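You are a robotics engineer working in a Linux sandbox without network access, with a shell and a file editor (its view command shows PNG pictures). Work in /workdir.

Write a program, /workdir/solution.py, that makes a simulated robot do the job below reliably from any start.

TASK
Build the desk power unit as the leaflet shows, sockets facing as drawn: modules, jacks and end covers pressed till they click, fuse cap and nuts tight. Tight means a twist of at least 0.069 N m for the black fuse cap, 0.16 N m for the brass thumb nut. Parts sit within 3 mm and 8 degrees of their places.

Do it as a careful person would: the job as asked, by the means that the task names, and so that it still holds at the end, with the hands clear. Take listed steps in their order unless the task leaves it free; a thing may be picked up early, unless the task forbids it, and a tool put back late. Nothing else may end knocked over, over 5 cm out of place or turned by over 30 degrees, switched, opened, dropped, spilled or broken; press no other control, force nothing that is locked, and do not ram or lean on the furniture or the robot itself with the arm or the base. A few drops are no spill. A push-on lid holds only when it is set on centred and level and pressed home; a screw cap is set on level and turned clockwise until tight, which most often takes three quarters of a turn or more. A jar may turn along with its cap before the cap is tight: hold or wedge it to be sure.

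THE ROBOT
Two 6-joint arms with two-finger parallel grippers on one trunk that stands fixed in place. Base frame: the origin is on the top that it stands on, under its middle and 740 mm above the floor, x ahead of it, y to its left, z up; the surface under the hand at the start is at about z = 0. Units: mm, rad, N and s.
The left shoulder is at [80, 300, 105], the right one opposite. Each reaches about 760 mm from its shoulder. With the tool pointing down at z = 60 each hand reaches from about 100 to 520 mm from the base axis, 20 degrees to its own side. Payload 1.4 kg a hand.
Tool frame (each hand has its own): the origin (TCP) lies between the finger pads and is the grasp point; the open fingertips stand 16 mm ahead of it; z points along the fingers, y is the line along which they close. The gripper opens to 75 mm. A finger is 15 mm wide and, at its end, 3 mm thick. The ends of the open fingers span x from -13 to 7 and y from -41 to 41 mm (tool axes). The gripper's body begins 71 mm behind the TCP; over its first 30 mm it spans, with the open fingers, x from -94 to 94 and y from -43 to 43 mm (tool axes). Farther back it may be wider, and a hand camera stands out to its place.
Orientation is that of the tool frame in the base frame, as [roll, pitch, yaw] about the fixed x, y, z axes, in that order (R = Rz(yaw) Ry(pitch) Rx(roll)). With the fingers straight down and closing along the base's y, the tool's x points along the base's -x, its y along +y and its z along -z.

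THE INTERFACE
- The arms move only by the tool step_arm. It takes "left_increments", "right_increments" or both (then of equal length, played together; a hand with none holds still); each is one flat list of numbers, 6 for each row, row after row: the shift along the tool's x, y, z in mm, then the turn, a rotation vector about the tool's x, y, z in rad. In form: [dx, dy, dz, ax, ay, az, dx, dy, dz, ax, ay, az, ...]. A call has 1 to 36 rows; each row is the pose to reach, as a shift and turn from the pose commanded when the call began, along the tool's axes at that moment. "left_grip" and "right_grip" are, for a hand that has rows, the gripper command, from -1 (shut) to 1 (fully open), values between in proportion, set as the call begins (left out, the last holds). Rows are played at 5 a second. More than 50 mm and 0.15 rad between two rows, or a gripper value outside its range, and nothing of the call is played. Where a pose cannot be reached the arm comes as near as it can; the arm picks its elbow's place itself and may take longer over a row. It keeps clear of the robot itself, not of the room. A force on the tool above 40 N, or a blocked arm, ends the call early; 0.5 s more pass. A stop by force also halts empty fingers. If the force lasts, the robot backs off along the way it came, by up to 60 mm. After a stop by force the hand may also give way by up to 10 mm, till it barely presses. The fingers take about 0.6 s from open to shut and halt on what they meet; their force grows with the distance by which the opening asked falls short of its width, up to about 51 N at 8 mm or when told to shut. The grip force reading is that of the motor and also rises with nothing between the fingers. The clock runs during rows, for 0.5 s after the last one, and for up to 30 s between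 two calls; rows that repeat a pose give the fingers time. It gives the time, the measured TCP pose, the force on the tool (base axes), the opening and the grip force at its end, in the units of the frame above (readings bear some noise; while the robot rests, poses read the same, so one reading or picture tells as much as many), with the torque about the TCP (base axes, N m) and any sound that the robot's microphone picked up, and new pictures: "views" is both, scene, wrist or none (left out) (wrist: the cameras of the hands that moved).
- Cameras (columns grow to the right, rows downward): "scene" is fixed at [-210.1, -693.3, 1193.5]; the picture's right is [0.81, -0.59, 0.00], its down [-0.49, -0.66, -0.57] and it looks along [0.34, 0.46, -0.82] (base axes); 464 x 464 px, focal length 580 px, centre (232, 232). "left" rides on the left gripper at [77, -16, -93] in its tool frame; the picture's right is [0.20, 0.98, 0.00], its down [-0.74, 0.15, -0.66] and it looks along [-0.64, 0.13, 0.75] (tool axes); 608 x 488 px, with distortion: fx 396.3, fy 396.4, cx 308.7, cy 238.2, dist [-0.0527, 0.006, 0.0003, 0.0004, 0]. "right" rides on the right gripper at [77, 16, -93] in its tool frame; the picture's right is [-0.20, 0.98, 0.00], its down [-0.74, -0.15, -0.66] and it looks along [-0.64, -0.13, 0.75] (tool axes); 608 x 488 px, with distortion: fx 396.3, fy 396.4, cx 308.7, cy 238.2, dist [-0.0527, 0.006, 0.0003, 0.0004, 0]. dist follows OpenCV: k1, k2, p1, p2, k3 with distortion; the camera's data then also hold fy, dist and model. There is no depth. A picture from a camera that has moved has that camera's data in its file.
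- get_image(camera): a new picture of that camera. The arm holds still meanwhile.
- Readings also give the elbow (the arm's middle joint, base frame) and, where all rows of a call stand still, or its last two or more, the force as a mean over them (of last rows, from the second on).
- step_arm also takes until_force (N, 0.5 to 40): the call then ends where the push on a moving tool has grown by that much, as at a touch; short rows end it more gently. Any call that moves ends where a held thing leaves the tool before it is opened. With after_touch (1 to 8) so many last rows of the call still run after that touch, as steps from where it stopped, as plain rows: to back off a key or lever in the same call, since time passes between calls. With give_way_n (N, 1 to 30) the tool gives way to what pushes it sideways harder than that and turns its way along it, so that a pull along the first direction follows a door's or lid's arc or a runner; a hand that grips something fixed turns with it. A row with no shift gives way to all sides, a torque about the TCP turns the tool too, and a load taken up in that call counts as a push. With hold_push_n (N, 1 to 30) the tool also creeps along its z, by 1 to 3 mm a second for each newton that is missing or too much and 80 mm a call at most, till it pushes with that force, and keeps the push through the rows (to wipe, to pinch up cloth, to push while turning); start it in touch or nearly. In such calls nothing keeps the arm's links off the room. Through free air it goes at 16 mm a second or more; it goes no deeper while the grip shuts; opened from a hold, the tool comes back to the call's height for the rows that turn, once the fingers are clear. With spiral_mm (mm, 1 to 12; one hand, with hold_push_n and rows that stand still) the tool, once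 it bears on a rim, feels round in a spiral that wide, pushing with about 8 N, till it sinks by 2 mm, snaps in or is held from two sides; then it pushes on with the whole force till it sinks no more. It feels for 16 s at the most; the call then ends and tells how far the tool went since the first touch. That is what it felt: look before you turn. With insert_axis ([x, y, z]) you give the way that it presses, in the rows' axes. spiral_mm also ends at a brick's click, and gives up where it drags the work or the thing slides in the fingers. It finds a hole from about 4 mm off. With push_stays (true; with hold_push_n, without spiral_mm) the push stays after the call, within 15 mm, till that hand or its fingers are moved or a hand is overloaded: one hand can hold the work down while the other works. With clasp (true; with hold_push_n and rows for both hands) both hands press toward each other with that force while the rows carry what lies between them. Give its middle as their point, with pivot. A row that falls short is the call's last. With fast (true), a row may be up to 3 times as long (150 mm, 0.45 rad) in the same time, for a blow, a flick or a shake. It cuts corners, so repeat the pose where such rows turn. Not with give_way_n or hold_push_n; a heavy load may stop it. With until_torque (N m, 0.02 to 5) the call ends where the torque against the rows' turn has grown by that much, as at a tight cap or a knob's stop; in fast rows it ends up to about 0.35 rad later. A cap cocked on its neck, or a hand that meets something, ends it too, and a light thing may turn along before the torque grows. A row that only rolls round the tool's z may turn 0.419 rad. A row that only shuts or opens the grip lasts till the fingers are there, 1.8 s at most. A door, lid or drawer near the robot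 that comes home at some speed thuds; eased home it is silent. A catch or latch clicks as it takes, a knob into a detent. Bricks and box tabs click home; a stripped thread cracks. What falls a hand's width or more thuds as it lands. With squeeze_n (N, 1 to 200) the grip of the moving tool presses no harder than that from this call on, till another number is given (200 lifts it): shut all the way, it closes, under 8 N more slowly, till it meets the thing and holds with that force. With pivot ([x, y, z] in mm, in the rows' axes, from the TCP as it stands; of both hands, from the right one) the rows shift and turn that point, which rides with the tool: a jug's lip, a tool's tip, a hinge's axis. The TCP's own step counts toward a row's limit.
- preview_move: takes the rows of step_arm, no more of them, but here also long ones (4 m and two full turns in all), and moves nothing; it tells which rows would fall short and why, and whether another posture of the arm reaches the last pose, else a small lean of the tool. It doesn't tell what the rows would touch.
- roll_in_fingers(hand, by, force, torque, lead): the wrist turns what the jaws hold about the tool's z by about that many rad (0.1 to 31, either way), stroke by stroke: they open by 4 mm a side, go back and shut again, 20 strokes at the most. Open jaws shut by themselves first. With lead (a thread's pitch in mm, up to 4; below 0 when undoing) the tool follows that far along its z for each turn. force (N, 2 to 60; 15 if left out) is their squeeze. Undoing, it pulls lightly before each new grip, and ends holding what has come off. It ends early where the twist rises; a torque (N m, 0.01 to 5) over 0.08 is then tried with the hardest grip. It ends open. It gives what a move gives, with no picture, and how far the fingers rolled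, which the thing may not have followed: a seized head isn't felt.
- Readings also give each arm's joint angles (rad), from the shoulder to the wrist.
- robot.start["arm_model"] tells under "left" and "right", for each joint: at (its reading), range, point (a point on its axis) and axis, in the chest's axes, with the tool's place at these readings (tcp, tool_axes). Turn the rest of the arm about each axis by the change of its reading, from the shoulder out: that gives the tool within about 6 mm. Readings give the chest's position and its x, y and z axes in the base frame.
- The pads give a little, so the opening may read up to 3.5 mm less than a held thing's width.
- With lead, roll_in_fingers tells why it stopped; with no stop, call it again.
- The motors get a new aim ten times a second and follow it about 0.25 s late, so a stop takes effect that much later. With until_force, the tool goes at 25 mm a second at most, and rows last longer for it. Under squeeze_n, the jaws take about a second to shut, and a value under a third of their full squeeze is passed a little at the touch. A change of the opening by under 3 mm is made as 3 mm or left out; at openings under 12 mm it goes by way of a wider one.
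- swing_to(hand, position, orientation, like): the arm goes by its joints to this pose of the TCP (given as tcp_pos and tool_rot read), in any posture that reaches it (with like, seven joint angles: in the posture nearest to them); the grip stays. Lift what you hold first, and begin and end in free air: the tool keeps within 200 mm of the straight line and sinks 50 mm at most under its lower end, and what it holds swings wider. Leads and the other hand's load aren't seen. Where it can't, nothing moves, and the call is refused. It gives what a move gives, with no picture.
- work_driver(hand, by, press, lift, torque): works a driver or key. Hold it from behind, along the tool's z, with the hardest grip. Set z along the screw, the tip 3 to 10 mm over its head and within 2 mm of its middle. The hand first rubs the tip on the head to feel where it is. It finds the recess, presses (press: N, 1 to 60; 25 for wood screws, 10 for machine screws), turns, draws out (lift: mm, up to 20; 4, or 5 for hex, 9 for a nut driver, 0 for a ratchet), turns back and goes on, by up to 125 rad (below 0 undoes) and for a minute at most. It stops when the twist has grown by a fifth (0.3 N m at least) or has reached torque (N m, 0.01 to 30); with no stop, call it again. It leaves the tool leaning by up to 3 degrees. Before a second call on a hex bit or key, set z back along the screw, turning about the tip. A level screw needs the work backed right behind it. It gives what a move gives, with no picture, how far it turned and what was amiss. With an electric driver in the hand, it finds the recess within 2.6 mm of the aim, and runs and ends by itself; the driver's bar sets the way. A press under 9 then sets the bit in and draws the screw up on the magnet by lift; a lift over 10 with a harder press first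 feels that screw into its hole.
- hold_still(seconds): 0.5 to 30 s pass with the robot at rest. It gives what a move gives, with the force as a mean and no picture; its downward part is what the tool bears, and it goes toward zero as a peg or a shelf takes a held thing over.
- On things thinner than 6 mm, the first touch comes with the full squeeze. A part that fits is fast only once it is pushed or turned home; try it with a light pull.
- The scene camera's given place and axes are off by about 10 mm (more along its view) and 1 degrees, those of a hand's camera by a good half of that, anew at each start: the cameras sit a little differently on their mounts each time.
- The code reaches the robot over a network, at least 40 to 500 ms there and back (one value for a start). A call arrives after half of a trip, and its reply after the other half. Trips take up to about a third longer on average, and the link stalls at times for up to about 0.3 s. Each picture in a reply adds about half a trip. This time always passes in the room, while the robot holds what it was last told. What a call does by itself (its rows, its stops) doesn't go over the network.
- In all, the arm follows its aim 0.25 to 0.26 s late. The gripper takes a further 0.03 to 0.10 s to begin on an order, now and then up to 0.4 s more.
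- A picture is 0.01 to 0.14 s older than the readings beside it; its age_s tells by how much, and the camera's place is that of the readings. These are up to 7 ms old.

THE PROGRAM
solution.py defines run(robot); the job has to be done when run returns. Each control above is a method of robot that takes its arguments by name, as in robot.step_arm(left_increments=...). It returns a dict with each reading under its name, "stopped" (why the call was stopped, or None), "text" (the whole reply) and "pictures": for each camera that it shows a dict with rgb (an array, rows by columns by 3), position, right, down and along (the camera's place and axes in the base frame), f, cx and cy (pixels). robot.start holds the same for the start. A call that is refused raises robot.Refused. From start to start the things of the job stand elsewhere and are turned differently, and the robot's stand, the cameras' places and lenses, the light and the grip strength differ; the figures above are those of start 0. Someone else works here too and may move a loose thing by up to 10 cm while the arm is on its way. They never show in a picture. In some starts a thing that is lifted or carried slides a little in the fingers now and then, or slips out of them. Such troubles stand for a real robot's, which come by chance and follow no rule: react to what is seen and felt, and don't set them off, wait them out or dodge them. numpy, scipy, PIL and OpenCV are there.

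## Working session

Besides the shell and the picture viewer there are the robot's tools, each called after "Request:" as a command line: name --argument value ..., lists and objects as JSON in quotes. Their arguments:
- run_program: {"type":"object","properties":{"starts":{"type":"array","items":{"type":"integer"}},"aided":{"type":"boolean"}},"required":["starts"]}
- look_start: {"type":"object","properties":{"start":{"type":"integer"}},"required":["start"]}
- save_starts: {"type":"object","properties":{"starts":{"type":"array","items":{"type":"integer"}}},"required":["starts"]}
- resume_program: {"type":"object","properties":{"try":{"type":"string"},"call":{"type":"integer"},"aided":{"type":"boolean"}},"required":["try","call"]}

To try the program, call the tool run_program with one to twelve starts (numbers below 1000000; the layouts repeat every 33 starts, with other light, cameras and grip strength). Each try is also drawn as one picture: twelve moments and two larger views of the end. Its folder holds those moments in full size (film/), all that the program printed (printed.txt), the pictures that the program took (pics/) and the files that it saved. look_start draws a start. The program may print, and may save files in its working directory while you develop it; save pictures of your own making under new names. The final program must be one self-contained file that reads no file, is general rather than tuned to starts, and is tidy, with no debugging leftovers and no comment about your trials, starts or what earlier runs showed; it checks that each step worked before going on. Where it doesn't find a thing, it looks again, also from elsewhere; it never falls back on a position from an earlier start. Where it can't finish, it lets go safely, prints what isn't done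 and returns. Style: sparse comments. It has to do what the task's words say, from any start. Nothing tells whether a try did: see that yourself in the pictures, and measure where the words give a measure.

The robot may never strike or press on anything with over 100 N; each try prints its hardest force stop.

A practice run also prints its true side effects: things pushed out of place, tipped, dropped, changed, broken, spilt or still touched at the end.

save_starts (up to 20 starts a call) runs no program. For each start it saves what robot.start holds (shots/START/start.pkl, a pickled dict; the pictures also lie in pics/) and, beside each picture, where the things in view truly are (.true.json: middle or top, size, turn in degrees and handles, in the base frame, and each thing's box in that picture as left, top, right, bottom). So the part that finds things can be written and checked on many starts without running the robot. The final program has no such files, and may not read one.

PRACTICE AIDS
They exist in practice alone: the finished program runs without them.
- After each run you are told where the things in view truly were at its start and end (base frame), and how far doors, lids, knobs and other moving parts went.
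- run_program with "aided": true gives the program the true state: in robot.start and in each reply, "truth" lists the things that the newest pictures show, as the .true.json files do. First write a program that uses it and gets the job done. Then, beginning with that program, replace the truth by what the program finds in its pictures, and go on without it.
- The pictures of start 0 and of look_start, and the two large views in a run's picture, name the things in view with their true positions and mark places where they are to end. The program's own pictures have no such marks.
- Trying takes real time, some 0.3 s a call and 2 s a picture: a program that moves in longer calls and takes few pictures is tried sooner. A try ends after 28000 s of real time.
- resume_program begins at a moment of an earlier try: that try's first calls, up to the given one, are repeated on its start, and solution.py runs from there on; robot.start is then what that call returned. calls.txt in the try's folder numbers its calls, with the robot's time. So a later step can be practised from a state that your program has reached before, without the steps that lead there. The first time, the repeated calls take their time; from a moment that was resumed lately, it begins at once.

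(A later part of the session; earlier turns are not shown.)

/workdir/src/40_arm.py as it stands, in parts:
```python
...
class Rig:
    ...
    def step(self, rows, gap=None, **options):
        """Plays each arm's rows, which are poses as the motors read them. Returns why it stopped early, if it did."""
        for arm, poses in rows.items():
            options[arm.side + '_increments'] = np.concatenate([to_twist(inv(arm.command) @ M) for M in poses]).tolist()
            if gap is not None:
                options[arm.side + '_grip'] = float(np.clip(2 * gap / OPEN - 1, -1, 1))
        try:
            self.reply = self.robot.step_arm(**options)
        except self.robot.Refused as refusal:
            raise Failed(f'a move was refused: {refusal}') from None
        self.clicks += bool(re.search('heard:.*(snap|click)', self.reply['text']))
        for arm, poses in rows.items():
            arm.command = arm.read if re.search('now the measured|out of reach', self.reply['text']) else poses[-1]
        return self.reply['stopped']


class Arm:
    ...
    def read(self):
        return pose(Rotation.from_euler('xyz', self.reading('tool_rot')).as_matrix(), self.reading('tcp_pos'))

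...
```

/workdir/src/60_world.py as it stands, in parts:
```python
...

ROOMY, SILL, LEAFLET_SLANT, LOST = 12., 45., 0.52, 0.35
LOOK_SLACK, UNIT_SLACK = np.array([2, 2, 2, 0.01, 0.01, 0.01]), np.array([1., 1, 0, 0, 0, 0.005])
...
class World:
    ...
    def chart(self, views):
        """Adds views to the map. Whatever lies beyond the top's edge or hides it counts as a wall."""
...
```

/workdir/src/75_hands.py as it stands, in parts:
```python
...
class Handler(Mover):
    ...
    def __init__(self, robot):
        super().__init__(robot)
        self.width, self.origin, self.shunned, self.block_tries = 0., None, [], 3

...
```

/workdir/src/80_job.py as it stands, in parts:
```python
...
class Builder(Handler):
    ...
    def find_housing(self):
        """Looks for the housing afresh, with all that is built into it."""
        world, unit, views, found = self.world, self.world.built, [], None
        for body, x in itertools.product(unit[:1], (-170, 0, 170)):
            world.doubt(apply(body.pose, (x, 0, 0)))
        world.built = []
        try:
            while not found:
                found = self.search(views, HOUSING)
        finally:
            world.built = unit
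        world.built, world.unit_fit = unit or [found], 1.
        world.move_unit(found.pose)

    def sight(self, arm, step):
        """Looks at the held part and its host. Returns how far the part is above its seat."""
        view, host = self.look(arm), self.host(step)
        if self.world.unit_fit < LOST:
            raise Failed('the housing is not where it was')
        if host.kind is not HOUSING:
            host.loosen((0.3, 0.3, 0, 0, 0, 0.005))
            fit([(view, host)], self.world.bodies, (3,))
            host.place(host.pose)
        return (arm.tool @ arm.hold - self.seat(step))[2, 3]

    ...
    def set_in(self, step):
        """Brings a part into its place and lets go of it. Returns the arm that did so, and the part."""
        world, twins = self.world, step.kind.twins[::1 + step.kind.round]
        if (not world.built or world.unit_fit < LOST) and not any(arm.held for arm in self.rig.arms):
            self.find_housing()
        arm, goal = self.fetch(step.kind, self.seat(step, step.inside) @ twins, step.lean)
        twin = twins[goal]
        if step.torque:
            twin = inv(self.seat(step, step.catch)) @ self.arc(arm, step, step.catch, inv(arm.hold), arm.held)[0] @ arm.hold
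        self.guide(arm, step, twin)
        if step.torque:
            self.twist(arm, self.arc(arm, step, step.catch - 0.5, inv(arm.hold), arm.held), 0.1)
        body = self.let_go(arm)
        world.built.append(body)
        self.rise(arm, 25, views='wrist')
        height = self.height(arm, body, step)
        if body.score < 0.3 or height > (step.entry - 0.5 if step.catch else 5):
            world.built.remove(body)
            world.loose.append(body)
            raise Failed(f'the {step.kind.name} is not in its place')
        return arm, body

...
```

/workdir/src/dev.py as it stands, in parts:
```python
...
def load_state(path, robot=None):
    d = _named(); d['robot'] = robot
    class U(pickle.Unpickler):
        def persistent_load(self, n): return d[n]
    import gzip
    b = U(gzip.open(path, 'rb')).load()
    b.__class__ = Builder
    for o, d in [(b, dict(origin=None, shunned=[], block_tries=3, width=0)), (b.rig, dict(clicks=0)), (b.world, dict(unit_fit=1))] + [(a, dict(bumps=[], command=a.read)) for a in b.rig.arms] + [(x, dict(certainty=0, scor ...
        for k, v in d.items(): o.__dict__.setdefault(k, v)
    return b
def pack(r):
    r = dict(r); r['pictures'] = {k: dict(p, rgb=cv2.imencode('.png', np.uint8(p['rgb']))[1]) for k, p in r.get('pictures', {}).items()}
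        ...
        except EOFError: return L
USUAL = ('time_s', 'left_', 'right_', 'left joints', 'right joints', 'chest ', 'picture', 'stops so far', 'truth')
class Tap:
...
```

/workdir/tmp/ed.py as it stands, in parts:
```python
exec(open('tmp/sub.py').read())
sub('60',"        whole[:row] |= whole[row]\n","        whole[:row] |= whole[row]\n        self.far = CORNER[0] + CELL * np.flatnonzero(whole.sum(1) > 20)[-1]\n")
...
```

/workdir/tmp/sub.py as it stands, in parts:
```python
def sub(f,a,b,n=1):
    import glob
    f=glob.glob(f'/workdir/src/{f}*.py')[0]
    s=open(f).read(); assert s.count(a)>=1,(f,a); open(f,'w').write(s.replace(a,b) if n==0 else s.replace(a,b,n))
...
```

```bash
cd /workdir && tar czf bak/src_ctx5.tgz src tmp/*.py && cat src/30_vision.py src/35_colour.py
```

```text
# ---------------------------------------------------------------- fitting edges

OPPONENT = np.array([[1 / 3, 1 / 3, 1 / 3], [0.7, -0.7, 0], [0.4, 0.4, -0.8]], np.float32)


class Unknown:
    """Numbers that a fit finds, each expected near zero with unit spread."""

    def __init__(self, size):
        self.value = np.zeros(size)


class Node:
    """A pose that a fit may change: its home, moved by a matrix times each of its unknowns."""

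    def __init__(self, at):
        self.place(at)

    def place(self, at):
        self.home, self.pose, self.terms = at, at, []

    def free(self, play, unknown=None):
        self.terms.append((unknown or Unknown(play.shape[1]), play))
        self.update()

    def update(self):
        if self.terms:
            self.pose = self.home @ from_twist(sum(play @ unknown.value for unknown, play in self.terms))


class Body(Node):
    def __init__(self, kind, at):
        super().__init__(at)
        self.kind, self.shape = kind, kind.shape
        self.merit = self.score = self.certainty = 0.

    @property
    def centre(self):
        return apply(self.pose, self.shape.centre)

    def loosen(self, spread, axes=None):
        """Frees the body about its centre, along the base's axes or the given ones."""
        self.place(self.pose)
        spread = np.array(spread, float)
        self.free((adjoint(inv(self.pose) @ pose(axes, self.centre)) * spread)[:, spread > 0])


class View(Node):
    """One undistorted picture and the pose of its camera."""

    def __init__(self, picture, at):
        super().__init__(at)
        self.focal = np.array([picture['f'], picture.get('fy', picture['f'])])
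        self.middle = np.array([picture['cx'], picture['cy']])
        K = np.array([[self.focal[0], 0, self.middle[0]], [0, self.focal[1], self.middle[1]], [0, 0, 1]])
        self.size = np.array(picture['rgb'].shape[1::-1])
        maps = cv2.initUndistortRectifyMap(K, np.array(picture.get('dist', np.zeros(5)), float), None, K,
                                           tuple(map(int, self.size)), cv2.CV_32FC1)
        image = cv2.remap(np.uint8(picture['rgb']), *maps, cv2.INTER_CUBIC, borderMode=cv2.BORDER_REPLICATE)
        self.rgb = cv2.GaussianBlur(image, (0, 0), 0.6)
        self.hand = []
        self.labels = self.arm = self.read = None

    @property
    def eye(self):
        return self.pose[:3, 3]

    def project(self, points):
        local = apply(inv(self.pose), points)
        return local[..., :2] / np.maximum(local[..., 2:], 1) * self.focal + self.middle

    def rays(self, pixels):
        flat = (np.asarray(pixels, float) - self.middle) / self.focal
        return unit(np.concatenate([flat, np.ones(flat.shape[:-1] + (1,))], -1)) @ self.pose[:3, :3].T

    def on_level(self, pixels, z):
        rays, eye = self.rays(pixels), self.eye
        return eye + rays * (z - eye[2]) / np.minimum(rays[..., 2:], -1e-3)

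    def shows(self, pixels, border=3):
        return ((pixels > border) & (pixels < self.size - 1 - border)).all(-1)

    def sample(self, pixels):
        grid = np.float32(pixels).reshape(len(pixels), -1, 2)
        values = cv2.remap(self.rgb, grid, None, cv2.INTER_LINEAR, borderMode=cv2.BORDER_REPLICATE)
        return np.float32(values).reshape(pixels.shape[:-1] + (3,))

    def label_at(self, pixels, labels=None):
        column, row = np.moveaxis(np.clip(np.rint(pixels), 0, self.size - 1).astype(int), -1, 0)
        return (self.labels if labels is None else labels)[row, column]

    def cover(self, things, margin):
        """The pixels behind these pairs of shape and pose."""
        mask = np.zeros(self.rgb.shape[:2], np.uint8)
        for shape, at in things:
            for solid in shape.solids:
                local = apply(inv(self.pose) @ at, solid)
                front, back = local[local[:, 2] > 5], local[local[:, 2] <= 5][:, None]
                if len(front):
                    cut = front + (back - front) * (front[:, 2:] - 5) / (front[:, 2:] - back[..., 2:])
                    local = np.vstack([front, cut.reshape(-1, 3)])
                    outline = cv2.convexHull(np.int32(local[:, :2] / local[:, 2:] * self.focal + self.middle + 0.5))
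                    cv2.fillConvexPoly(mask, outline, 1)
        return cv2.dilate(mask, disc(margin)) > 0

    def cast(self, pixels, bodies):
        """What each pixel should show: distance, normal, paint and the index of the body (-1: the top)."""
        rays, eye = self.rays(pixels), self.eye
        distance = (eye[2] + 4) / np.maximum(-rays[:, 2], 1e-3)
        normal, paint, owner = np.tile(UP, (len(rays), 1)), np.zeros(len(rays), int), np.full(len(rays), -1)
        things = [(b.shape, b.pose) for b in bodies] + [(shape, self.pose @ at) for shape, at in self.hand]
        for index, (shape, at) in enumerate(things):
            towards = apply(at, shape.centre) - eye
            close = np.flatnonzero(towards @ towards - (rays @ towards) ** 2 < shape.radius ** 2)
            if len(close):
                d, n, p = shape.cast(apply(inv(at), eye), rays[close] @ at[:3, :3])
                first = d < distance[close]
                close = close[first]
                distance[close], normal[close], paint[close] = d[first], n[first] @ at[:3, :3].T, p[first]
                owner[close] = index
        return distance, normal, paint, owner


class Trace:
    """Points on the edges of a body that a view should show, and the edges found across them."""

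    def __init__(self, view, body, scene, spacing=5., most=500):
        self.view, self.body = view, body
        shape, eye = body.shape, view.eye
        front = shape.normals @ apply(inv(body.pose), eye) > shape.offsets
        one, other = front[shape.face_a], front[shape.face_b]
        edge = np.flatnonzero(np.where(shape.smooth, one != other, one | other))
        a, b = apply(body.pose, shape.a[edge]), apply(body.pose, shape.b[edge])
        closest = a + (b - a) * np.clip(((eye - a) * (b - a)).sum(1) / norm(b - a) ** 2, 0, 1)[:, None]
        count = np.ceil(norm(b - a) / norm(closest - eye) * view.focal[0] / spacing - 0.3).astype(int)
        self.edge = np.repeat(edge, count)
        self.share = (np.arange(count.sum()) - np.repeat(np.cumsum(count) - count, count) + 0.5) / np.repeat(count, count)
        along = shape.b[self.edge] - shape.a[self.edge]
        self.points = shape.a[self.edge] + along * self.share[:, None]
        self.pixels = view.project(apply(body.pose, self.points))
        step = view.project(apply(body.pose, self.points + along / np.repeat(count, count)[:, None])) - self.pixels
        self.across = unit(step)[:, ::-1] * (1, -1)
        self.weight = np.minimum(norm(step) / 5, 1) / np.sqrt(1 + np.repeat(count, count) / 12)
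        self.contrast = np.zeros((len(self.edge), 3))
        shown = np.flatnonzero(view.shows(self.pixels) & (self.weight > 0.08))
        self.keep(shown[::len(shown) // (2 * most) + 1])
        if len(self.edge):
            self.drop_hidden([body] + [b for b in scene if b is not body])

    def keep(self, chosen):
        for name in ('edge', 'share', 'points', 'pixels', 'across', 'weight', 'contrast'):
            setattr(self, name, getattr(self, name)[chosen])

    def drop_hidden(self, scene):
        n = len(self.edge)
        sides = np.vstack([self.pixels + k * self.across for k in (0.5, -0.5, 0, 2.5, -2.5)])
        distance, normal, paint, owner = (v.reshape(5, n, *v.shape[1:]) for v in self.view.cast(sides, scene))
        depth = norm(apply(self.body.pose, self.points) - self.view.eye)
        own = (owner[:2] == 0).any(0) & (distance[2] > depth - 0.3)
        crease = 1 - (normal[0] * normal[1]).sum(1)
        step = np.abs(distance[0] - distance[1]) > 1.5 + depth / 150
        colours = PALETTE[paint[:2]]
        self.contrast = (colours[0] - colours[1]) @ OPPONENT.T / colours.mean((0, 2))[:, None]
        self.contrast[:, 0] -= np.clip(self.contrast[:, 0], -0.45, 0.45)
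        self.contrast[norm(self.contrast) < 0.3] = 0
        plain = paint[0] == paint[1]
        self.weight = self.weight * np.where(plain, np.where((crease > 0.5) | step, 0.6, 0.25), 1)
        self.keep(own & (~plain | (crease > 0.1) | step) & (owner < len(scene)).all(0))

    def response(self, pixels, reach):
        """Strength of the edge at each whole step across, up to `reach` pixels to both sides."""
        steps = np.arange(-reach - 1, reach + 2)[:, None, None] * self.across[:, None, None, :]
        taps = np.array([-1.6, 0, 1.6])[:, None] * (self.across[:, ::-1] * (1, -1))[:, None, None, :]
        profile = self.view.sample(pixels[:, None, None, :] + steps + taps).mean(2) @ OPPONENT.T
        slope = profile[:, 2:] - profile[:, :-2]
        signed = np.maximum((slope * unit(self.contrast)[:, None]).sum(2), 0)
        strength = np.where(self.contrast.any(1)[:, None], signed, norm(slope))
        return strength, ndimage.uniform_filter1d(profile[:, 1:-1, 0], 5, axis=1) + 40

    def search(self, reach):
        strength, level = self.response(self.pixels, reach + 1)
        before, here, after = strength[:, :-2], strength[:, 1:-1], strength[:, 2:]
        peaks = np.where((here >= before) & (here > after), here / level[:, 1:-1], 0)
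        best = np.argsort(-peaks, 1)[:, :4]
        offset = np.arange(-reach, reach + 1) + (after - before) / np.maximum(4 * here - 2 * before - 2 * after, 1e-6)
        peaks = np.take_along_axis(peaks, best, 1)
        self.belief = peaks ** 2 / (peaks ** 2 + 0.05 ** 2) * (0.6 + 0.4 * np.minimum(peaks / 0.25, 1))
        self.found = (self.pixels * self.across).sum(1)[:, None] + np.take_along_axis(offset, best, 1)

    def match(self, blur):
        """Each point's distance from its edge, and the trust in it."""
        pixels = self.view.project(apply(self.body.pose, self.points))
        miss = (pixels * self.across).sum(1)[:, None] - self.found
        odds = self.belief * np.exp(-0.5 * np.minimum((miss / blur) ** 2, 50))
        total = odds.sum(1) + 1e-12
        return (odds * miss).sum(1) / total, total / (total + 0.15)

    def equations(self, blur):
        """Normal equations for a small move of the body in the camera's frame."""
        miss, trust = self.match(blur)
        local = apply(inv(self.view.pose) @ self.body.pose, self.points)
        flat = self.across * self.view.focal / local[:, 2:]
        push = np.c_[flat, -(flat * local[:, :2]).sum(1) / local[:, 2]]
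        J = np.c_[push, np.cross(local, push)]
        weighted = J.T * (trust * self.weight / blur ** 2)
        return weighted @ J, weighted @ miss

    def support(self):
        """The share of the edges that were found where they belong."""
        return float(self.match(0.9)[1] @ self.weight / (0.87 * self.weight.sum()))


def refine(traces, blurs):
    """Moves the views and bodies of the traces till the edges agree."""
    nodes = list(dict.fromkeys(n for t in traces for n in (t.view, t.body)))
    unknowns = list(dict.fromkeys(u for n in nodes for u, _ in n.terms))
    if not unknowns:
        return
    ends = np.cumsum([len(u.value) for u in unknowns])
    slots = {u: np.arange(end - len(u.value), end) for u, end in zip(unknowns, ends)}
    for blur in blurs:
        H, g = np.eye(ends[-1]), np.concatenate([u.value for u in unknowns])
        for t in traces:
            if t.view.terms or t.body.terms:
                h, b = t.equations(blur)
                carry = adjoint(inv(t.view.pose) @ t.body.pose)
                J = np.hstack([-play for _, play in t.view.terms] + [carry @ play for _, play in t.body.terms])
                slot = np.concatenate([slots[u] for u, _ in t.view.terms + t.body.terms])
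                np.add.at(H, np.ix_(slot, slot), J.T @ h @ J)
                np.add.at(g, slot, J.T @ b)
        step = -np.linalg.solve(H, g)
        for u in unknowns:
            u.value = u.value + step[slots[u]]
        for n in nodes:
            n.update()


def fit(pairs, scene, reaches=(8, 3)):
    """Fits pairs of a view and a body, seeking edges ever nearer. Returns the last traces."""
    traces = []
    for reach in reaches:
        traces = [t for t in (Trace(view, body, scene) for view, body in pairs) if len(t.edge) > 5]
        for t in traces:
            t.search(reach)
        if traces:
            refine(traces, np.geomspace(reach / 2, max(reach / 7, 0.7), 6))
    return traces


# ---------------------------------------------------------------- colours

HIDDEN, BARE, SHADE, DARK, DULL, LIGHT = range(6)
HUES = dict(red=15, orange=39, yellow=80, green=180, blue=250, purple=320)
CHROMA = np.array([[-0.5, 1, -0.5], [1, 0, -1]], np.float32)


def misfits():
    """How badly each paint goes with each label of a pixel."""
    names = ['hidden', 'top', 'shade', 'dark', 'dull', 'light', *HUES]
    cost = np.array([[float(name not in (paint, 'hidden')) for name in names] for paint in PAINTS])
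    for paints, row in (('finger black', (0, 0.35, 0.7)), ('hole', (0, 0.6, 0.9)), ('white', (0.8, 0.25, 0)),
                        ('grey', (0.3, 0, 0.3)), ('metal', (0.2, 0, 0)), ('slate', (0, 0, 0.5))):
        cost[[PAINTS.index(paint) for paint in paints.split()], DARK:LIGHT + 1] = row
    for paints, row in ('orange wood', (0, 0.4)), ('yellow brass', (0.4, 0)):
        cost[[PAINTS.index(paint) for paint in paints.split()], LIGHT + 2:LIGHT + 4] = row
    cost[[PAINTS.index(paint) for paint in 'top black hole slate grey metal'.split()], SHADE] = 0
    return cost


MISFIT = misfits()


def chroma(rgb):
    return cv2.transform(cv2.log(cv2.GaussianBlur(np.float32(rgb), (0, 0), 0.9) + 8), CHROMA)


def spread_from(values, mask, width):
    """A smooth field through the values under the mask."""
    small = cv2.resize(np.float32(np.dstack([values * mask, mask])), None, fx=1 / 8, fy=1 / 8,
                       interpolation=cv2.INTER_AREA)
    small = cv2.GaussianBlur(small, (0, 0), width / 8) + 0.01 * small.mean((0, 1))
    return cv2.resize(small[..., 0] / (small[..., 1] + 1e-9), mask.shape[::-1])


def top_tone(views):
    """The top's own greenness and warmth in one camera."""
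    samples = np.vstack([chroma(view.rgb)[:300:6, ::6].reshape(-1, 2) for view in views])
    tone = np.array([np.quantile(samples[:, 0], 0.85), np.median(samples[:, 1])])
    for _ in range(5):
        tone = np.median(samples[np.abs(samples[:, 0] - tone[0]) < 0.03], 0)
    return np.float32(tone)


def label(view, tone):
    """Sorts the pixels of a view by colour. Shadows keep the top's tone, and glare changes it only gradually."""
    green, warm = cv2.split(chroma(view.rgb) - tone)
    hidden = view.cover([(shape, view.pose @ at) for shape, at in view.hand], 4)
    hidden[:2] = hidden[-2:] = hidden[:, :2] = hidden[:, -2:] = True
    plain = (np.abs(warm) < 0.2) & (green < 0.12) & ~hidden
    bare = plain & (green > -0.04)
    value = np.float32(view.rgb[..., 1])
    level = spread_from(value, bare, 30)
    for _ in range(2):
        bare = plain & (green > np.minimum(spread_from(green, bare, 20), 0) * (value > 0.8 * level) - 0.04)
    rgb = np.float32(view.rgb) * np.exp(np.linalg.pinv(CHROMA) @ np.float32((0.09, -0.08) - tone))
    hue, saturation, peak = cv2.split(cv2.cvtColor(rgb, cv2.COLOR_RGB2HSV))
    labels = np.where(saturation * peak > 0.25 * peak + 5, LIGHT + 1 + np.digitize(hue, list(HUES.values())) % len(HUES),
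                      DARK + (value > 0.55 * level) * 1 + (value > 1.1 * level))
    labels = np.where(cv2.medianBlur(np.uint8(bare), 3), BARE + (value < 0.75 * level) + (value < 0.47 * level), labels)
    labels[hidden] = HIDDEN
    view.labels = np.uint8(labels)


class Blob:
    """A patch of one view that is not the bare top."""
    AROUND = spins(16)[:, :2, 0]

    def __init__(self, view, pixels, rim):
        self.view, self.middle = view, pixels.mean(0)
        self.alone = np.isin(rim, (BARE, SHADE)).mean()
        self.shares = np.bincount(view.label_at(pixels), minlength=MISFIT.shape[1]) / len(pixels)
        self.extent = (pixels @ self.AROUND.T).max(0)
        self.pixels = pixels[::len(pixels) // 60 + 1]
        ray = view.rays(self.middle)
        self.steep, self.range = -ray[2], norm(view.on_level(self.middle, 12) - view.eye)
        self.size = np.sqrt(len(pixels) * (ray @ view.pose[:3, 2]) ** 3) * self.range / view.focal[0]
        self.height = np.clip(self.size / 3.2, 7, 20)
        self.merit = self.alone ** 3 * np.sqrt(max(self.steep, 0)) / self.range

    @property
    def spot(self):
        return self.view.on_level(self.middle, self.height)

    def guesses(self, kind):
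        """Poses in which a thing of this kind has about the blob's outline, each with its misfit in mm."""
        if self.shares @ MISFIT[np.unique(kind.shape.paints)].min(0) > 0.55:
            return []
        found, yaws = [], spins(48)
        for number, rest in enumerate(kind.rests):
            twins = len(kind.twins) if abs(rest[2, 2]) > 0.9 else 1
            spot = self.view.on_level(self.middle, apply(rest, kind.shape.centre)[2])
            poses = shift(*spot[:2]) @ yaws[:len(yaws) // twins] @ rest
            points = kind.shape.points @ poses[:, :3, :3].transpose(0, 2, 1) + poses[:, None, :3, 3]
            miss = self.extent - (self.view.project(points) @ self.AROUND.T).max(1)
            slope = self.AROUND @ (self.view.project(spot + np.eye(3)[:2]) - self.view.project(spot)).T
            step = miss @ np.linalg.pinv(slope).T
            misfit = np.sqrt(((miss - step @ slope.T) ** 2).mean(1)) * self.range / self.view.focal[0]
            for k in np.flatnonzero((misfit <= np.roll(misfit, 1)) & (misfit <= np.roll(misfit, -1))):
                found.append((misfit[k], Body(kind, shift(*step[k]) @ poses[k])))
        return found


def blobs(view, labels, by_colour=False):
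    masks = [labels > SHADE]
    if by_colour:
        masks += [labels == DARK, (labels > SHADE) & (labels <= LIGHT)] + [labels == LIGHT + 1 + k for k in range(len(HUES))]
    found = []
    for mask in masks:
        _, numbers, boxes, _ = cv2.connectedComponentsWithStats(cv2.morphologyEx(np.uint8(mask), cv2.MORPH_OPEN, disc(1)))
        for number, (x, y, w, h, area) in enumerate(boxes[1:], 1):
            if area > 60:
                x0, y0 = max(x - 5, 0), max(y - 5, 0)
                window = np.s_[y0:y + h + 5, x0:x + w + 5]
                own = np.uint8(numbers[window] == number)
                rim = labels[window][cv2.dilate(own, disc(5)) > cv2.dilate(own, disc(3))]
                blob = Blob(view, np.argwhere(own)[:, ::-1] + (x0, y0), np.r_[rim, HIDDEN])
                if 10 < blob.size < 100 and blob.steep > 0.4 and blob.range < 750 and blob.alone > 0.25 and all(
                        np.abs(blob.extent - other.extent).max() > 2.5 for other in found):
                    found.append(blob)
    return found
```

```bash
cd /workdir && cat src/50_calib.py src/55_find.py src/x7.py src/x8.py tmp/t.sh tmp/q2.py tmp/lib.py; ls; df -h /workdir | tail -1
```

```text
# ---------------------------------------------------------------- calibration

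def seat_camera(arm, shots, views):
    """Finds how the camera sits on the hand from pictures of the fingers; shots are pairs of picture and opening."""
    def attempt(start):
        seat.value = np.r_[start, 0, 0, 0]
        for view, _ in scenes:
            view.update()
        for reach in 36, 18, 9, 4:
            traces = [Trace(view, body, pair, spacing=9.) for view, pair in scenes for body in pair]
            for t in traces:
                t.keep(t.contrast.any(1) & (t.points[:, 2] > -38))
                t.search(reach)
            refine(traces, np.geomspace(reach / 2, max(reach / 7, 0.7), 5))
        return np.mean([t.support() for t in traces]), inv(tool) @ scenes[0][0].pose

    seat, tool = Unknown(6), pose(DOWN, (0, 0, 300))
    scenes = [(View(picture, tool @ arm.mount), [Body(FINGERS[s], tool @ shift(y=s * gap / 2)) for s in BOTH])
              for picture, gap in shots]
    for view, _ in scenes:
        view.free(np.diag([3.3, 3.3, 7.3, 0.008, 0.008, 0.008]), seat)
    tries = []
    for start in [(0, 0, 0), *np.eye(3)[::-1] * 1.5, *np.eye(3)[::-1] * -1.5]:
        tries.append(attempt(start))
        if tries[-1][0] > 0.85:
            break
    mount = max(tries, key=lambda pair: pair[0])[1]
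    for view in views:
        view.hand = [(shape, inv(mount) @ arm.mount @ at) for shape, at in view.hand]
    arm.mount = mount


def match_blobs(views):
    """A first calibration: turns the views till like blobs fall on the same spots of the top."""
    found = [b for view in views for b in blobs(view, view.labels) if b.alone > 0.9 and b.size > 16]
    unknowns = list(dict.fromkeys(view.terms[0][0] for view in views))
    pairs = [(i, j) for (i, a), (j, b) in itertools.combinations(enumerate(found), 2)
             if a.view is not b.view and 0.7 < a.size / b.size < 1.4
             and np.abs(a.shares - b.shares)[LIGHT + 1:].sum() < 0.5 and norm(a.spot - b.spot) < 90]
    if len(pairs) < 4:
        return
    one, other = np.array(pairs).T
    size = len(unknowns[0].value)
    for blur in np.geomspace(30, 3, 10):
        spots, J = np.array([b.spot for b in found]), np.zeros((len(found), 3, size * len(unknowns)))
        for b, spot, slope in zip(found, spots, J):
            (unknown, play), ray = b.view.terms[0], spot - b.view.eye
            first = size * unknowns.index(unknown)
            slope[:, first:first + size] = (np.eye(3) - np.outer(ray, UP) / ray[2]) @ (
                adjoint(shift(*-spot) @ b.view.pose) @ play)[:3]
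        miss, J = (spots[one] - spots[other])[:, :2], (J[one] - J[other])[:, :2]
        weighted = J * (0.3 / blur ** 2 / (1 + (norm(miss) / blur / 1.5) ** 2) ** 2)[:, None, None]
        values = np.concatenate([u.value for u in unknowns])
        values -= np.linalg.solve(np.eye(len(values)) + np.tensordot(weighted, J, ([0, 1], [0, 1])),
                                  values + np.tensordot(miss, weighted))
        for u, value in zip(unknowns, values.reshape(-1, size)):
            u.value = value
        for view in views:
            view.update()


# ---------------------------------------------------------------- finding things

CELL, CORNER, CELLS = 2., np.array([-260., -900.]), (560, 900)
ON_TOP = np.array([1., 1, 0, 0, 0, 0.03])


def cells(points):
    return (points[..., :2] - CORNER) / CELL


def fill(image, points, value):
    cv2.fillConvexPoly(image, cv2.convexHull(np.int32(points[:, 1::-1] * 16 + 0.5)), value, shift=4)


def overhead(view, labels, z):
    """The labels of a view laid onto the map at a height."""
    K = np.array([[view.focal[0], 0, view.middle[0]], [0, view.focal[1], view.middle[1]], [0, 0, 1]])
    H = K @ inv(view.pose)[:3] @ np.array([[0, CELL, CORNER[0]], [CELL, 0, CORNER[1]], [0, 0, z], [0, 0, 1]])
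    steep = view.rays(grid(*[np.arange(4, n, 8) for n in view.size]))[..., 2].T < -0.45
    labels = labels * cv2.resize(np.uint8(steep), labels.shape[::-1])
    return cv2.warpPerspective(labels, H, CELLS[::-1], flags=cv2.INTER_NEAREST | cv2.WARP_INVERSE_MAP)


def unexplained(view, bodies, margin=2):
    return view.labels * ~(view.cover([(b.shape, b.pose) for b in bodies], margin) & (view.labels > SHADE))


def find_long(kind, views, bodies):
    """Slides and turns the footprint of the housing or the frame over what the views show."""
    maps = np.array([overhead(view, unexplained(view, bodies), 8) for view in views])
    field = np.float32(((maps > SHADE).sum(0) - np.isin(maps, (BARE, SHADE)).sum(0)) / ((maps > HIDDEN).sum(0) + 0.3))
    field = cv2.resize(field, None, fx=0.5, fy=0.5, interpolation=cv2.INTER_AREA)
    found = []
    for yaw in np.arange(-180, 0, 1.5) * DEG:
        inside = np.zeros((131, 131), np.uint8)
        for solid in kind.shape.solids:
            fill(inside, apply(turn(z=yaw), solid) / (2 * CELL) + 65, 1)
        ring = cv2.dilate(inside, disc(3)) - cv2.dilate(inside, disc(1))
        _, score, _, at = cv2.minMaxLoc(cv2.filter2D(field, -1, np.float32(inside / inside.sum() - ring / ring.sum())))
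        found.append((score, shift(*CORNER + (np.array(at[::-1]) * 2 + 0.5) * CELL) @ turn(z=yaw)))
    score, at = max(found, key=lambda pair: pair[0])
    return Body(kind, at) if score > 0.7 else None


def agreement(view, body, scene):
    """By how many pixels the colours go better with the body than without it, and how many it shows."""
    outline = view.project(apply(body.pose, body.shape.points))
    low, high = np.clip(outline.min(0), 0, view.size), np.clip(outline.max(0), 0, view.size)
    step = max(np.sqrt(np.prod(high - low) / 900), 1)
    pixels = grid(np.arange(low[0], high[0], step), np.arange(low[1], high[1], step)).reshape(-1, 2)
    _, _, paint, owner = view.cast(pixels, [body] + [b for b in scene if b is not body])
    labels = view.label_at(pixels)
    own = (owner == 0) & (MISFIT[0, labels] + MISFIT[paint, labels] > 0)
    return np.array([(MISFIT[0, labels] - MISFIT[paint, labels])[own].sum(), own.sum()]) * step ** 2


def near(bodies, spot, reach):
    return [b for b in bodies if norm(b.centre - spot) < b.shape.radius + reach]


def compare(guesses, views, scene, reaches=(6, 3)):
    """Fits rival guesses at one thing. Returns those that hold, the best first, each after its score."""
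    rows = []
    for body in guesses:
        body.loosen(4 * ON_TOP)
        traces = fit([(view, body) for view in views], scene, reaches)
        rows.append([sum(t.support() * t.weight.sum() for t in traces), sum(t.weight.sum() for t in traces),
                     *sum(agreement(view, body, scene) for view in views)])
    found, sought, gain, area = np.array(rows).T + 1e-6
    scores = (found - 0.55 * sought) / sought.max() + gain / area.max() - [0.15 * (b.pose[2, 2] < -0.9) for b in guesses]
    shiny = np.array([body.kind is FUSE for body in guesses])
    good = (found > (0.55 + 0.1 * shiny) * sought) & (shiny | (gain > 0.5 * area) & (area > 40))
    return [(scores[i], guesses[i]) for i in np.argsort(-scores) if good[i]]


def orient_cover(view, body, scene):
    """Turns an end cover end for end if its dark slot shows on the other face than believed."""
    for z, sign in (0, 1), (body.shape.high[2], -1):
        points = apply(body.pose, grid((-6.3, -1.5, 1.5, 6.3), np.linspace(-14, 14, 9), [z])[:, :, 0])
        pixels = view.project(points)
        distance = view.cast(pixels.reshape(-1, 2), [body] + scene)[0].reshape(4, -1)
        shown = ((np.abs(distance - norm(points - view.eye)) < 0.5) & view.shows(pixels)).all(0)
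        width = abs(np.linalg.det([unit(pixels[0, -1] - pixels[0, 0]), pixels[3, 4] - pixels[0, 4]]))
        if shown.sum() > 2 and width > 6:
            levels = view.sample(pixels)[:, shown].mean((1, 2))
            body.certainty += sign * width ** 2 * np.sign(0.7 * levels[[0, 3]].min() - levels[1:3].mean())
    if body.certainty < 0:
        body.place(body.pose @ shift(z=body.shape.high[2]) @ turn(y=np.pi))
    body.certainty = min(abs(body.certainty), 400)


def likely(blob, kinds):
    guesses = sorted((guess for kind in kinds for guess in blob.guesses(kind)), key=lambda pair: pair[0])
    return [body for misfit, body in guesses[:20] if misfit < min(1.5 * guesses[0][0] + 0.8, 6)]


def discover(fresh, views, bodies, kinds, allowed, most=3):
    """New bodies for the blobs that the known ones leave unexplained in the fresh views, each judged in `most` views."""
    new, tried = [], []
    for by_colour, alone in (False, 0.85), (True, 0.6), (True, 0.25):
        found = [b for view in fresh for b in blobs(view, unexplained(view, bodies + new), by_colour)]
        for blob in sorted((b for b in found if b.alone > alone and allowed(b.spot)), key=lambda b: -b.merit):
            spot, scene = blob.spot, near(bodies + new, blob.spot, 120)
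            if np.mean(blob.view.cast(blob.pixels, scene)[3] >= 0) > 0.3 or sum(norm(t - spot) < 25 for t in tried) > 2:
                continue
            labels = {v: v.label_at(v.project(spot)) for v in views if v is not blob.view and norm(v.eye - spot) < 700}
            others = sorted((v for v in labels if labels[v] > SHADE), key=lambda v: norm(v.eye - spot))
            guesses = likely(blob, kinds) if list(labels.values()).count(BARE) <= len(others) + 1 else []
            if guesses:
                tried.append(spot)
                for score, body in compare(guesses, [blob.view] + others[:most - 1], scene):
                    if not any(overlap(body, other) for other in scene):
                        body.merit, body.score = blob.merit, score
                        new.append(body)
                        break
    return new


def overlap(body, other):
    inner = body.shape.centre + np.array([0, 0.4, 0.75])[:, None, None] * (body.shape.points - body.shape.centre)
    depth = apply(inv(other.pose) @ body.pose, inner.reshape(-1, 3)) @ other.shape.normals.T - other.shape.offsets
    return bool((np.maximum.reduceat(depth, other.shape.starts, 1) < 0).any())


def support(traces):
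    return sum(t.support() * t.weight.sum() for t in traces) / (sum(t.weight.sum() for t in traces) + 1e-6)


def in_sight(view, bodies, reach):
    return [b for b in near(bodies, view.eye, reach) if view.shows(view.project(apply(b.pose, b.shape.points))).any()]


def calibrate(views, bodies, reaches):
    """Fits the arms' errors and all bodies to all views at once."""
    for view in views:
        view.arm.slack = np.zeros(6)
        view.arm.anchor(view, SLACK, learn=True)
    for body in bodies:
        body.loosen(8 * ON_TOP)
    traces = fit([(view, body) for view in views for body in in_sight(view, bodies, 560)], bodies, reaches)
    for node in views + bodies:
        node.place(node.pose)
    return traces




def run(robot):
    with Log():
        b = Builder(Tap(robot))
        print('views', len(b.survey())); summary(b); checkpoint(b, 'survey')
        go(b)


def run(robot):
    with Log():
        go(resume(robot), int(open('/workdir/tmp/last.txt').read()))
#!/bin/bash
# short account of runs
for d in /workdir/runs/$1; do echo "=== $(basename $d)"; grep -E "^short|trying|GIVING|^END|Error|REFUSED|REVISE|elsewhere|leant|heard: [^s]|^#### " $d/trace.txt | cut -c1-${2:-150} | awk '/^#### /{h=$0;next}{if(h){print h;h=""};print}' | uniq -c | sed 's/^ *1 //'; done
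import os; os.environ['QUIET']='1'
exec(open('tmp/lib.py').read())
for f in sorted(sum((glob.glob('runs/'+a) for a in sys.argv[1:]),[])):
    m=load_state(sorted(glob.glob(f+'/ck_*'),key=lambda f:int(f.split('_')[-1][:-4]))[0]);w=m.world;w.chart([]);out=[];t=time.time()
    if not w.built: print(f,"NO HOUSING"); continue
    for a in m.rig.arms: a.rest=pose(DOWN,BASES[a.side]+(200,0,15))
    for b in w.lying(BLOCK):w.loose.append(Body(FUSE,b.pose@shift(z=5)))
    for s in STEPS:
        k=s.kind
        if w.lying(k):
            b=w.lying(k)[0]
            try:
                r=Route(w,m.rig.arms,b,m.seat(s,s.inside)@k.twins[::1+k.round],s.lean);a,gr,wd=r.first_grasp([])
                if r.cost>4 or r.final.min()>1: out.append(f'{k.name[:6]}:{len(r.chain)}/{r.cost:.1f}'+(f'(f{r.final.min():.1f})' if r.final.min()>.5 else '')+(f'(h{r.at(b.pose,w).min():.1f})' if r.at(b.pose,w).min()>1 else ''))
            except Failed as e:out.append(f'\n    {k.name} FAIL {b.centre.round()} z->{b.pose[:2,2].round(1)} here={r.at(b.pose,w).min():.1f}/{r.at(b.pose).min():.1f} final={r.final.min():.1f}\n   ')
            w.loose.remove(b)
        w.built.append(Body(k,m.seat(s)))
    print(f[5:],w.built[0].pose[:2,3].round(),round(time.time()-t),' '.join(out),flush=True)
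import os
os.environ['OMP_NUM_THREADS']=os.environ['OPENBLAS_NUM_THREADS']='1'
import pickle,glob,json,time,sys
for f in sorted(glob.glob('/workdir/src/[0-9]*.py'))+['/workdir/src/dev.py']: exec(compile(open(f).read(),f,'exec'))
def pose_of(r,h): return pose(Rotation.from_euler('xyz',r[h+'_tool_rot']).as_matrix(),r[h+'_tcp_pos'])
def sheet(ims,c,f='/workdir/tmp/m.png',k=1):
    ims=list(ims)
    while len(ims)%c: ims.append(ims[0]*0)
    g=np.vstack([np.hstack(ims[i:i+c]) for i in range(0,len(ims),c)])
    cv2.imwrite(f,cv2.resize(g,None,fx=k,fy=k,interpolation=cv2.INTER_AREA))
LC=np.uint8([(0,0,0),(110,140,110),(80,100,80),(50,50,50),(140,140,140),(255,255,255),(0,0,255),(0,128,255),(0,255,255),(0,255,0),(255,0,0),(255,0,200)])
def plan_view(w,text=''):
    im=np.zeros(CELLS+(3,),np.uint8);im[w.inside>0]=(70,90,70);im[(w.votes>.3)]+=np.uint8((40,50,40));im[(w.votes<-.3)&(w.inside<0)]=(0,0,70)
    for b in [w.stand]+w.bodies:
        for s,p in zip(b.shape.solids,b.shape.paints[b.shape.starts]): fill(im,cells(apply(b.pose,s)),tuple(PALETTE[p][::-1]*1.25))
    im=im[::-1,::-1][50:-50,40:-40].copy();cv2.putText(im,text,(4,26),0,1,(0,255,255),2)
    return im
def at_call(run,ck,n):
    """state of a checkpoint with the reply of call n"""
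    b=load_state(f'/workdir/runs/{run}/ck_{ck}.pkl'); b.rig.robot=Replay('/workdir/runs/'+run,n); b.rig.reply=b.rig.robot.start
    for a in b.rig.arms: a.slack=np.zeros(6); a.command=a.read
    return b
bak
mk
pics
runs
shots
solution.py
src
start0
tmp
/dev/vda        252G  3.8G   78G   5% /
```

```bash
cd /workdir && cat tmp/sub.py && cat > tmp/e1.py <<'EOF'
exec(open('tmp/sub.py').read())
sub('40', "'now the measured|out of reach'", "'now the measured|commanded pose now|out of reach'")
sub('60', "ROOMY, SILL, LEAFLET_SLANT, LOST = 12., 45., 0.52, 0.35", "ROOMY, SILL, LEAFLET_SLANT = 12., 45., 0.52")
sub('80', """        if self.world.unit_fit < LOST:
            raise""", """        self.lost = self.world.unit_fit < 0.6
        if self.lost:
            raise""")
sub('80', "(not world.built or world.unit_fit < LOST)", "(self.lost or not world.built)")
sub('80', "world.built, world.unit_fit = unit or [found], 1.", "world.built, self.lost = unit or [found], False")
sub('75', "self.width, self.origin, self.shunned, self.block_tries = 0., None, [], 3", "self.width, self.origin, self.shunned, self.block_tries, self.lost = 0., None, [], 3, False")
sub('dev', "block_tries=3, width=0", "block_tries=3, width=0, lost=False")
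sub('dev', "'stops so far', 'truth')", "'stops so far', 'truth', 'hardest press')")
EOF
python3 tmp/e1.py && ./mk x8 && echo '/workdir/runs/016_start11/ck_297.pkl' > tmp/resume.txt && echo 20 > tmp/last.txt && rm -f tmp/stop; ls runs | tail -8
```

```text
def sub(f,a,b,n=1):
    import glob
    f=glob.glob(f'/workdir/src/{f}*.py')[0]
    s=open(f).read(); assert s.count(a)>=1,(f,a); open(f,'w').write(s.replace(a,b) if n==0 else s.replace(a,b,n))
def cut(f,a,b,new):
    import glob
    f=glob.glob(f'/workdir/src/{f}*.py')[0]
    s=open(f).read(); i=s.index(a); j=s.index(b,i+1) if b else len(s); open(f,'w').write(s[:i]+new+s[j:])
012_start11
013_start5
014_start11
015_start5
016_start0
016_start11
016_start17
016_start5
```

Request:
resume_program --try "016_start11" --call 297

```text
start 11: the program ran to its end; ended at 786 s after 2 calls; force stops 0; side effects: none; picture: runs/017_start11/film.png
truly, at the start (base frame, mm): cartridge fuse middle [423.0, -176.0, 21.0], turned -93.0 degrees; fascia frame middle [379.0, 162.0, 9.0], turned -88.0 degrees; black switch module middle [182.0, 231.0, 11.0], turned -127.0 degrees; yellow fuse module middle [245.0, 518.0, 23.0], turned -102.0 degrees; white socket module middle [188.0, 445.0, 20.0], turned -125.0 degrees; white socket module middle [371.0, 426.0, 20.0], turned -74.0 degrees; white socket module middle [298.0, 433.0, 20.0], turned -89.0 degrees; red socket module middle [555.0, 457.0, 20.0], turned 127.0 degrees; grey charger module middle [334.0, 549.0, 11.0], turned -65.0 degrees; black data module middle [209.0, -192.0, 20.0], turned -52.0 degrees; blue number module middle [302.0, -279.0, 11.0], turned -104.0 degrees; blue data jack middle [70.0, 91.0, 7.0], turned -47.0 degrees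; green data jack middle [476.0, -202.0, 7.0], turned -179.0 degrees; orange data jack middle [464.0, 37.0, 7.0], turned -38.0 degrees; purple data jack middle [513.0, -145.0, 7.0], turned -148.0 degrees; black fuse cap middle [404.0, -245.0, 10.0], turned 79.0 degrees
truly, at the end (base frame, mm): cartridge fuse middle [423.0, -176.0, 21.0], turned -93.0 degrees; fascia frame middle [379.0, 162.0, 9.0], turned -88.0 degrees; black switch module middle [284.0, 317.0, 28.0], turned 90.0 degrees; yellow fuse module middle [284.0, 294.0, 29.0], turned 90.0 degrees; white socket module middle [284.0, 261.0, 26.0], turned -90.0 degrees; white socket module middle [284.0, 216.0, 26.0], turned -90.0 degrees; white socket module middle [284.0, 171.0, 26.0], turned -91.0 degrees; red socket module middle [284.0, 126.0, 26.0], turned -90.0 degrees; grey charger module middle [284.0, 92.0, 26.0], turned 89.0 degrees; black data module middle [284.0, 35.0, 26.0], turned -90.0 degrees; blue number module middle [284.0, -21.0, 26.0], turned -91.0 degrees; blue data jack middle [284.0, 67.0, 42.0], turned 88.0 degrees; green data jack middle [284.0, 46.0, 42.0], turned 92.0 degrees; orange data jack middle [464.0, 37.0, 7.0], turned -38.0 degrees; purple data jack middle [513.0, -145.0, 7.0], turned -148.0 degrees; black fuse cap middle [404.0, -245.0, 10.0], turned 79.0 degrees
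AttributeError("'World' object has no attribute 'far'")
```

```bash
cd /workdir && python3 - <<'EOF'
exec(open('tmp/sub.py').read())
sub('dev', """o.__dict__.setdefault(k, v)
""", """o.__dict__.setdefault(k, v)
    if not hasattr(b.world, 'far'): b.world.chart([])
""")
EOF
./mk x8
```

```text
(no output)
```

Request:
resume_program --try "016_start11" --call 297

```text
start 11: the program ran to its end; ended at 1594 s after 345 calls; force stops 0; side effects: none; picture: runs/018_start11/film.png
truly, at the start (base frame, mm): cartridge fuse middle [423.0, -176.0, 21.0], turned -93.0 degrees; fascia frame middle [379.0, 162.0, 9.0], turned -88.0 degrees; black switch module middle [182.0, 231.0, 11.0], turned -127.0 degrees; yellow fuse module middle [245.0, 518.0, 23.0], turned -102.0 degrees; white socket module middle [188.0, 445.0, 20.0], turned -125.0 degrees; white socket module middle [371.0, 426.0, 20.0], turned -74.0 degrees; white socket module middle [298.0, 433.0, 20.0], turned -89.0 degrees; red socket module middle [555.0, 457.0, 20.0], turned 127.0 degrees; grey charger module middle [334.0, 549.0, 11.0], turned -65.0 degrees; black data module middle [209.0, -192.0, 20.0], turned -52.0 degrees; blue number module middle [302.0, -279.0, 11.0], turned -104.0 degrees; blue data jack middle [70.0, 91.0, 7.0], turned -47.0 degrees; green data jack middle [476.0, -202.0, 7.0], turned -179.0 degrees; orange data jack middle [464.0, 37.0, 7.0], turned -38.0 degrees; purple data jack middle [513.0, -145.0, 7.0], turned -148.0 degrees; black fuse cap middle [404.0, -245.0, 10.0], turned 79.0 degrees
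truly, at the end (base frame, mm): fascia frame middle [282.0, 148.0, 37.0], turned -89.0 degrees; black switch module middle [280.0, 317.0, 28.0], turned 91.0 degrees; yellow fuse module middle [280.0, 294.0, 29.0], turned 89.0 degrees; white socket module middle [281.0, 261.0, 26.0], turned -90.0 degrees; white socket module middle [281.0, 216.0, 26.0], turned -90.0 degrees; white socket module middle [282.0, 171.0, 26.0], turned -90.0 degrees; red socket module middle [282.0, 126.0, 26.0], turned -90.0 degrees; grey charger module middle [283.0, 92.0, 26.0], turned 90.0 degrees; black data module middle [283.0, 35.0, 26.0], turned -89.0 degrees; blue data jack middle [283.0, 67.0, 42.0], turned 89.0 degrees; green data jack middle [283.0, 46.0, 42.0], turned 93.0 degrees; orange data jack middle [283.0, 25.0, 42.0], turned 91.0 degrees; purple data jack middle [283.0, 4.0, 42.0], turned 90.0 degrees; black fuse cap middle [280.0, 294.0, 56.0], turned 163.0 degrees; brass thumb nut middle [280.0, 346.0, 52.0], turned 175.0 degrees; brass thumb nut middle [139.0, -295.0, 7.0], turned 48.0 degrees
```

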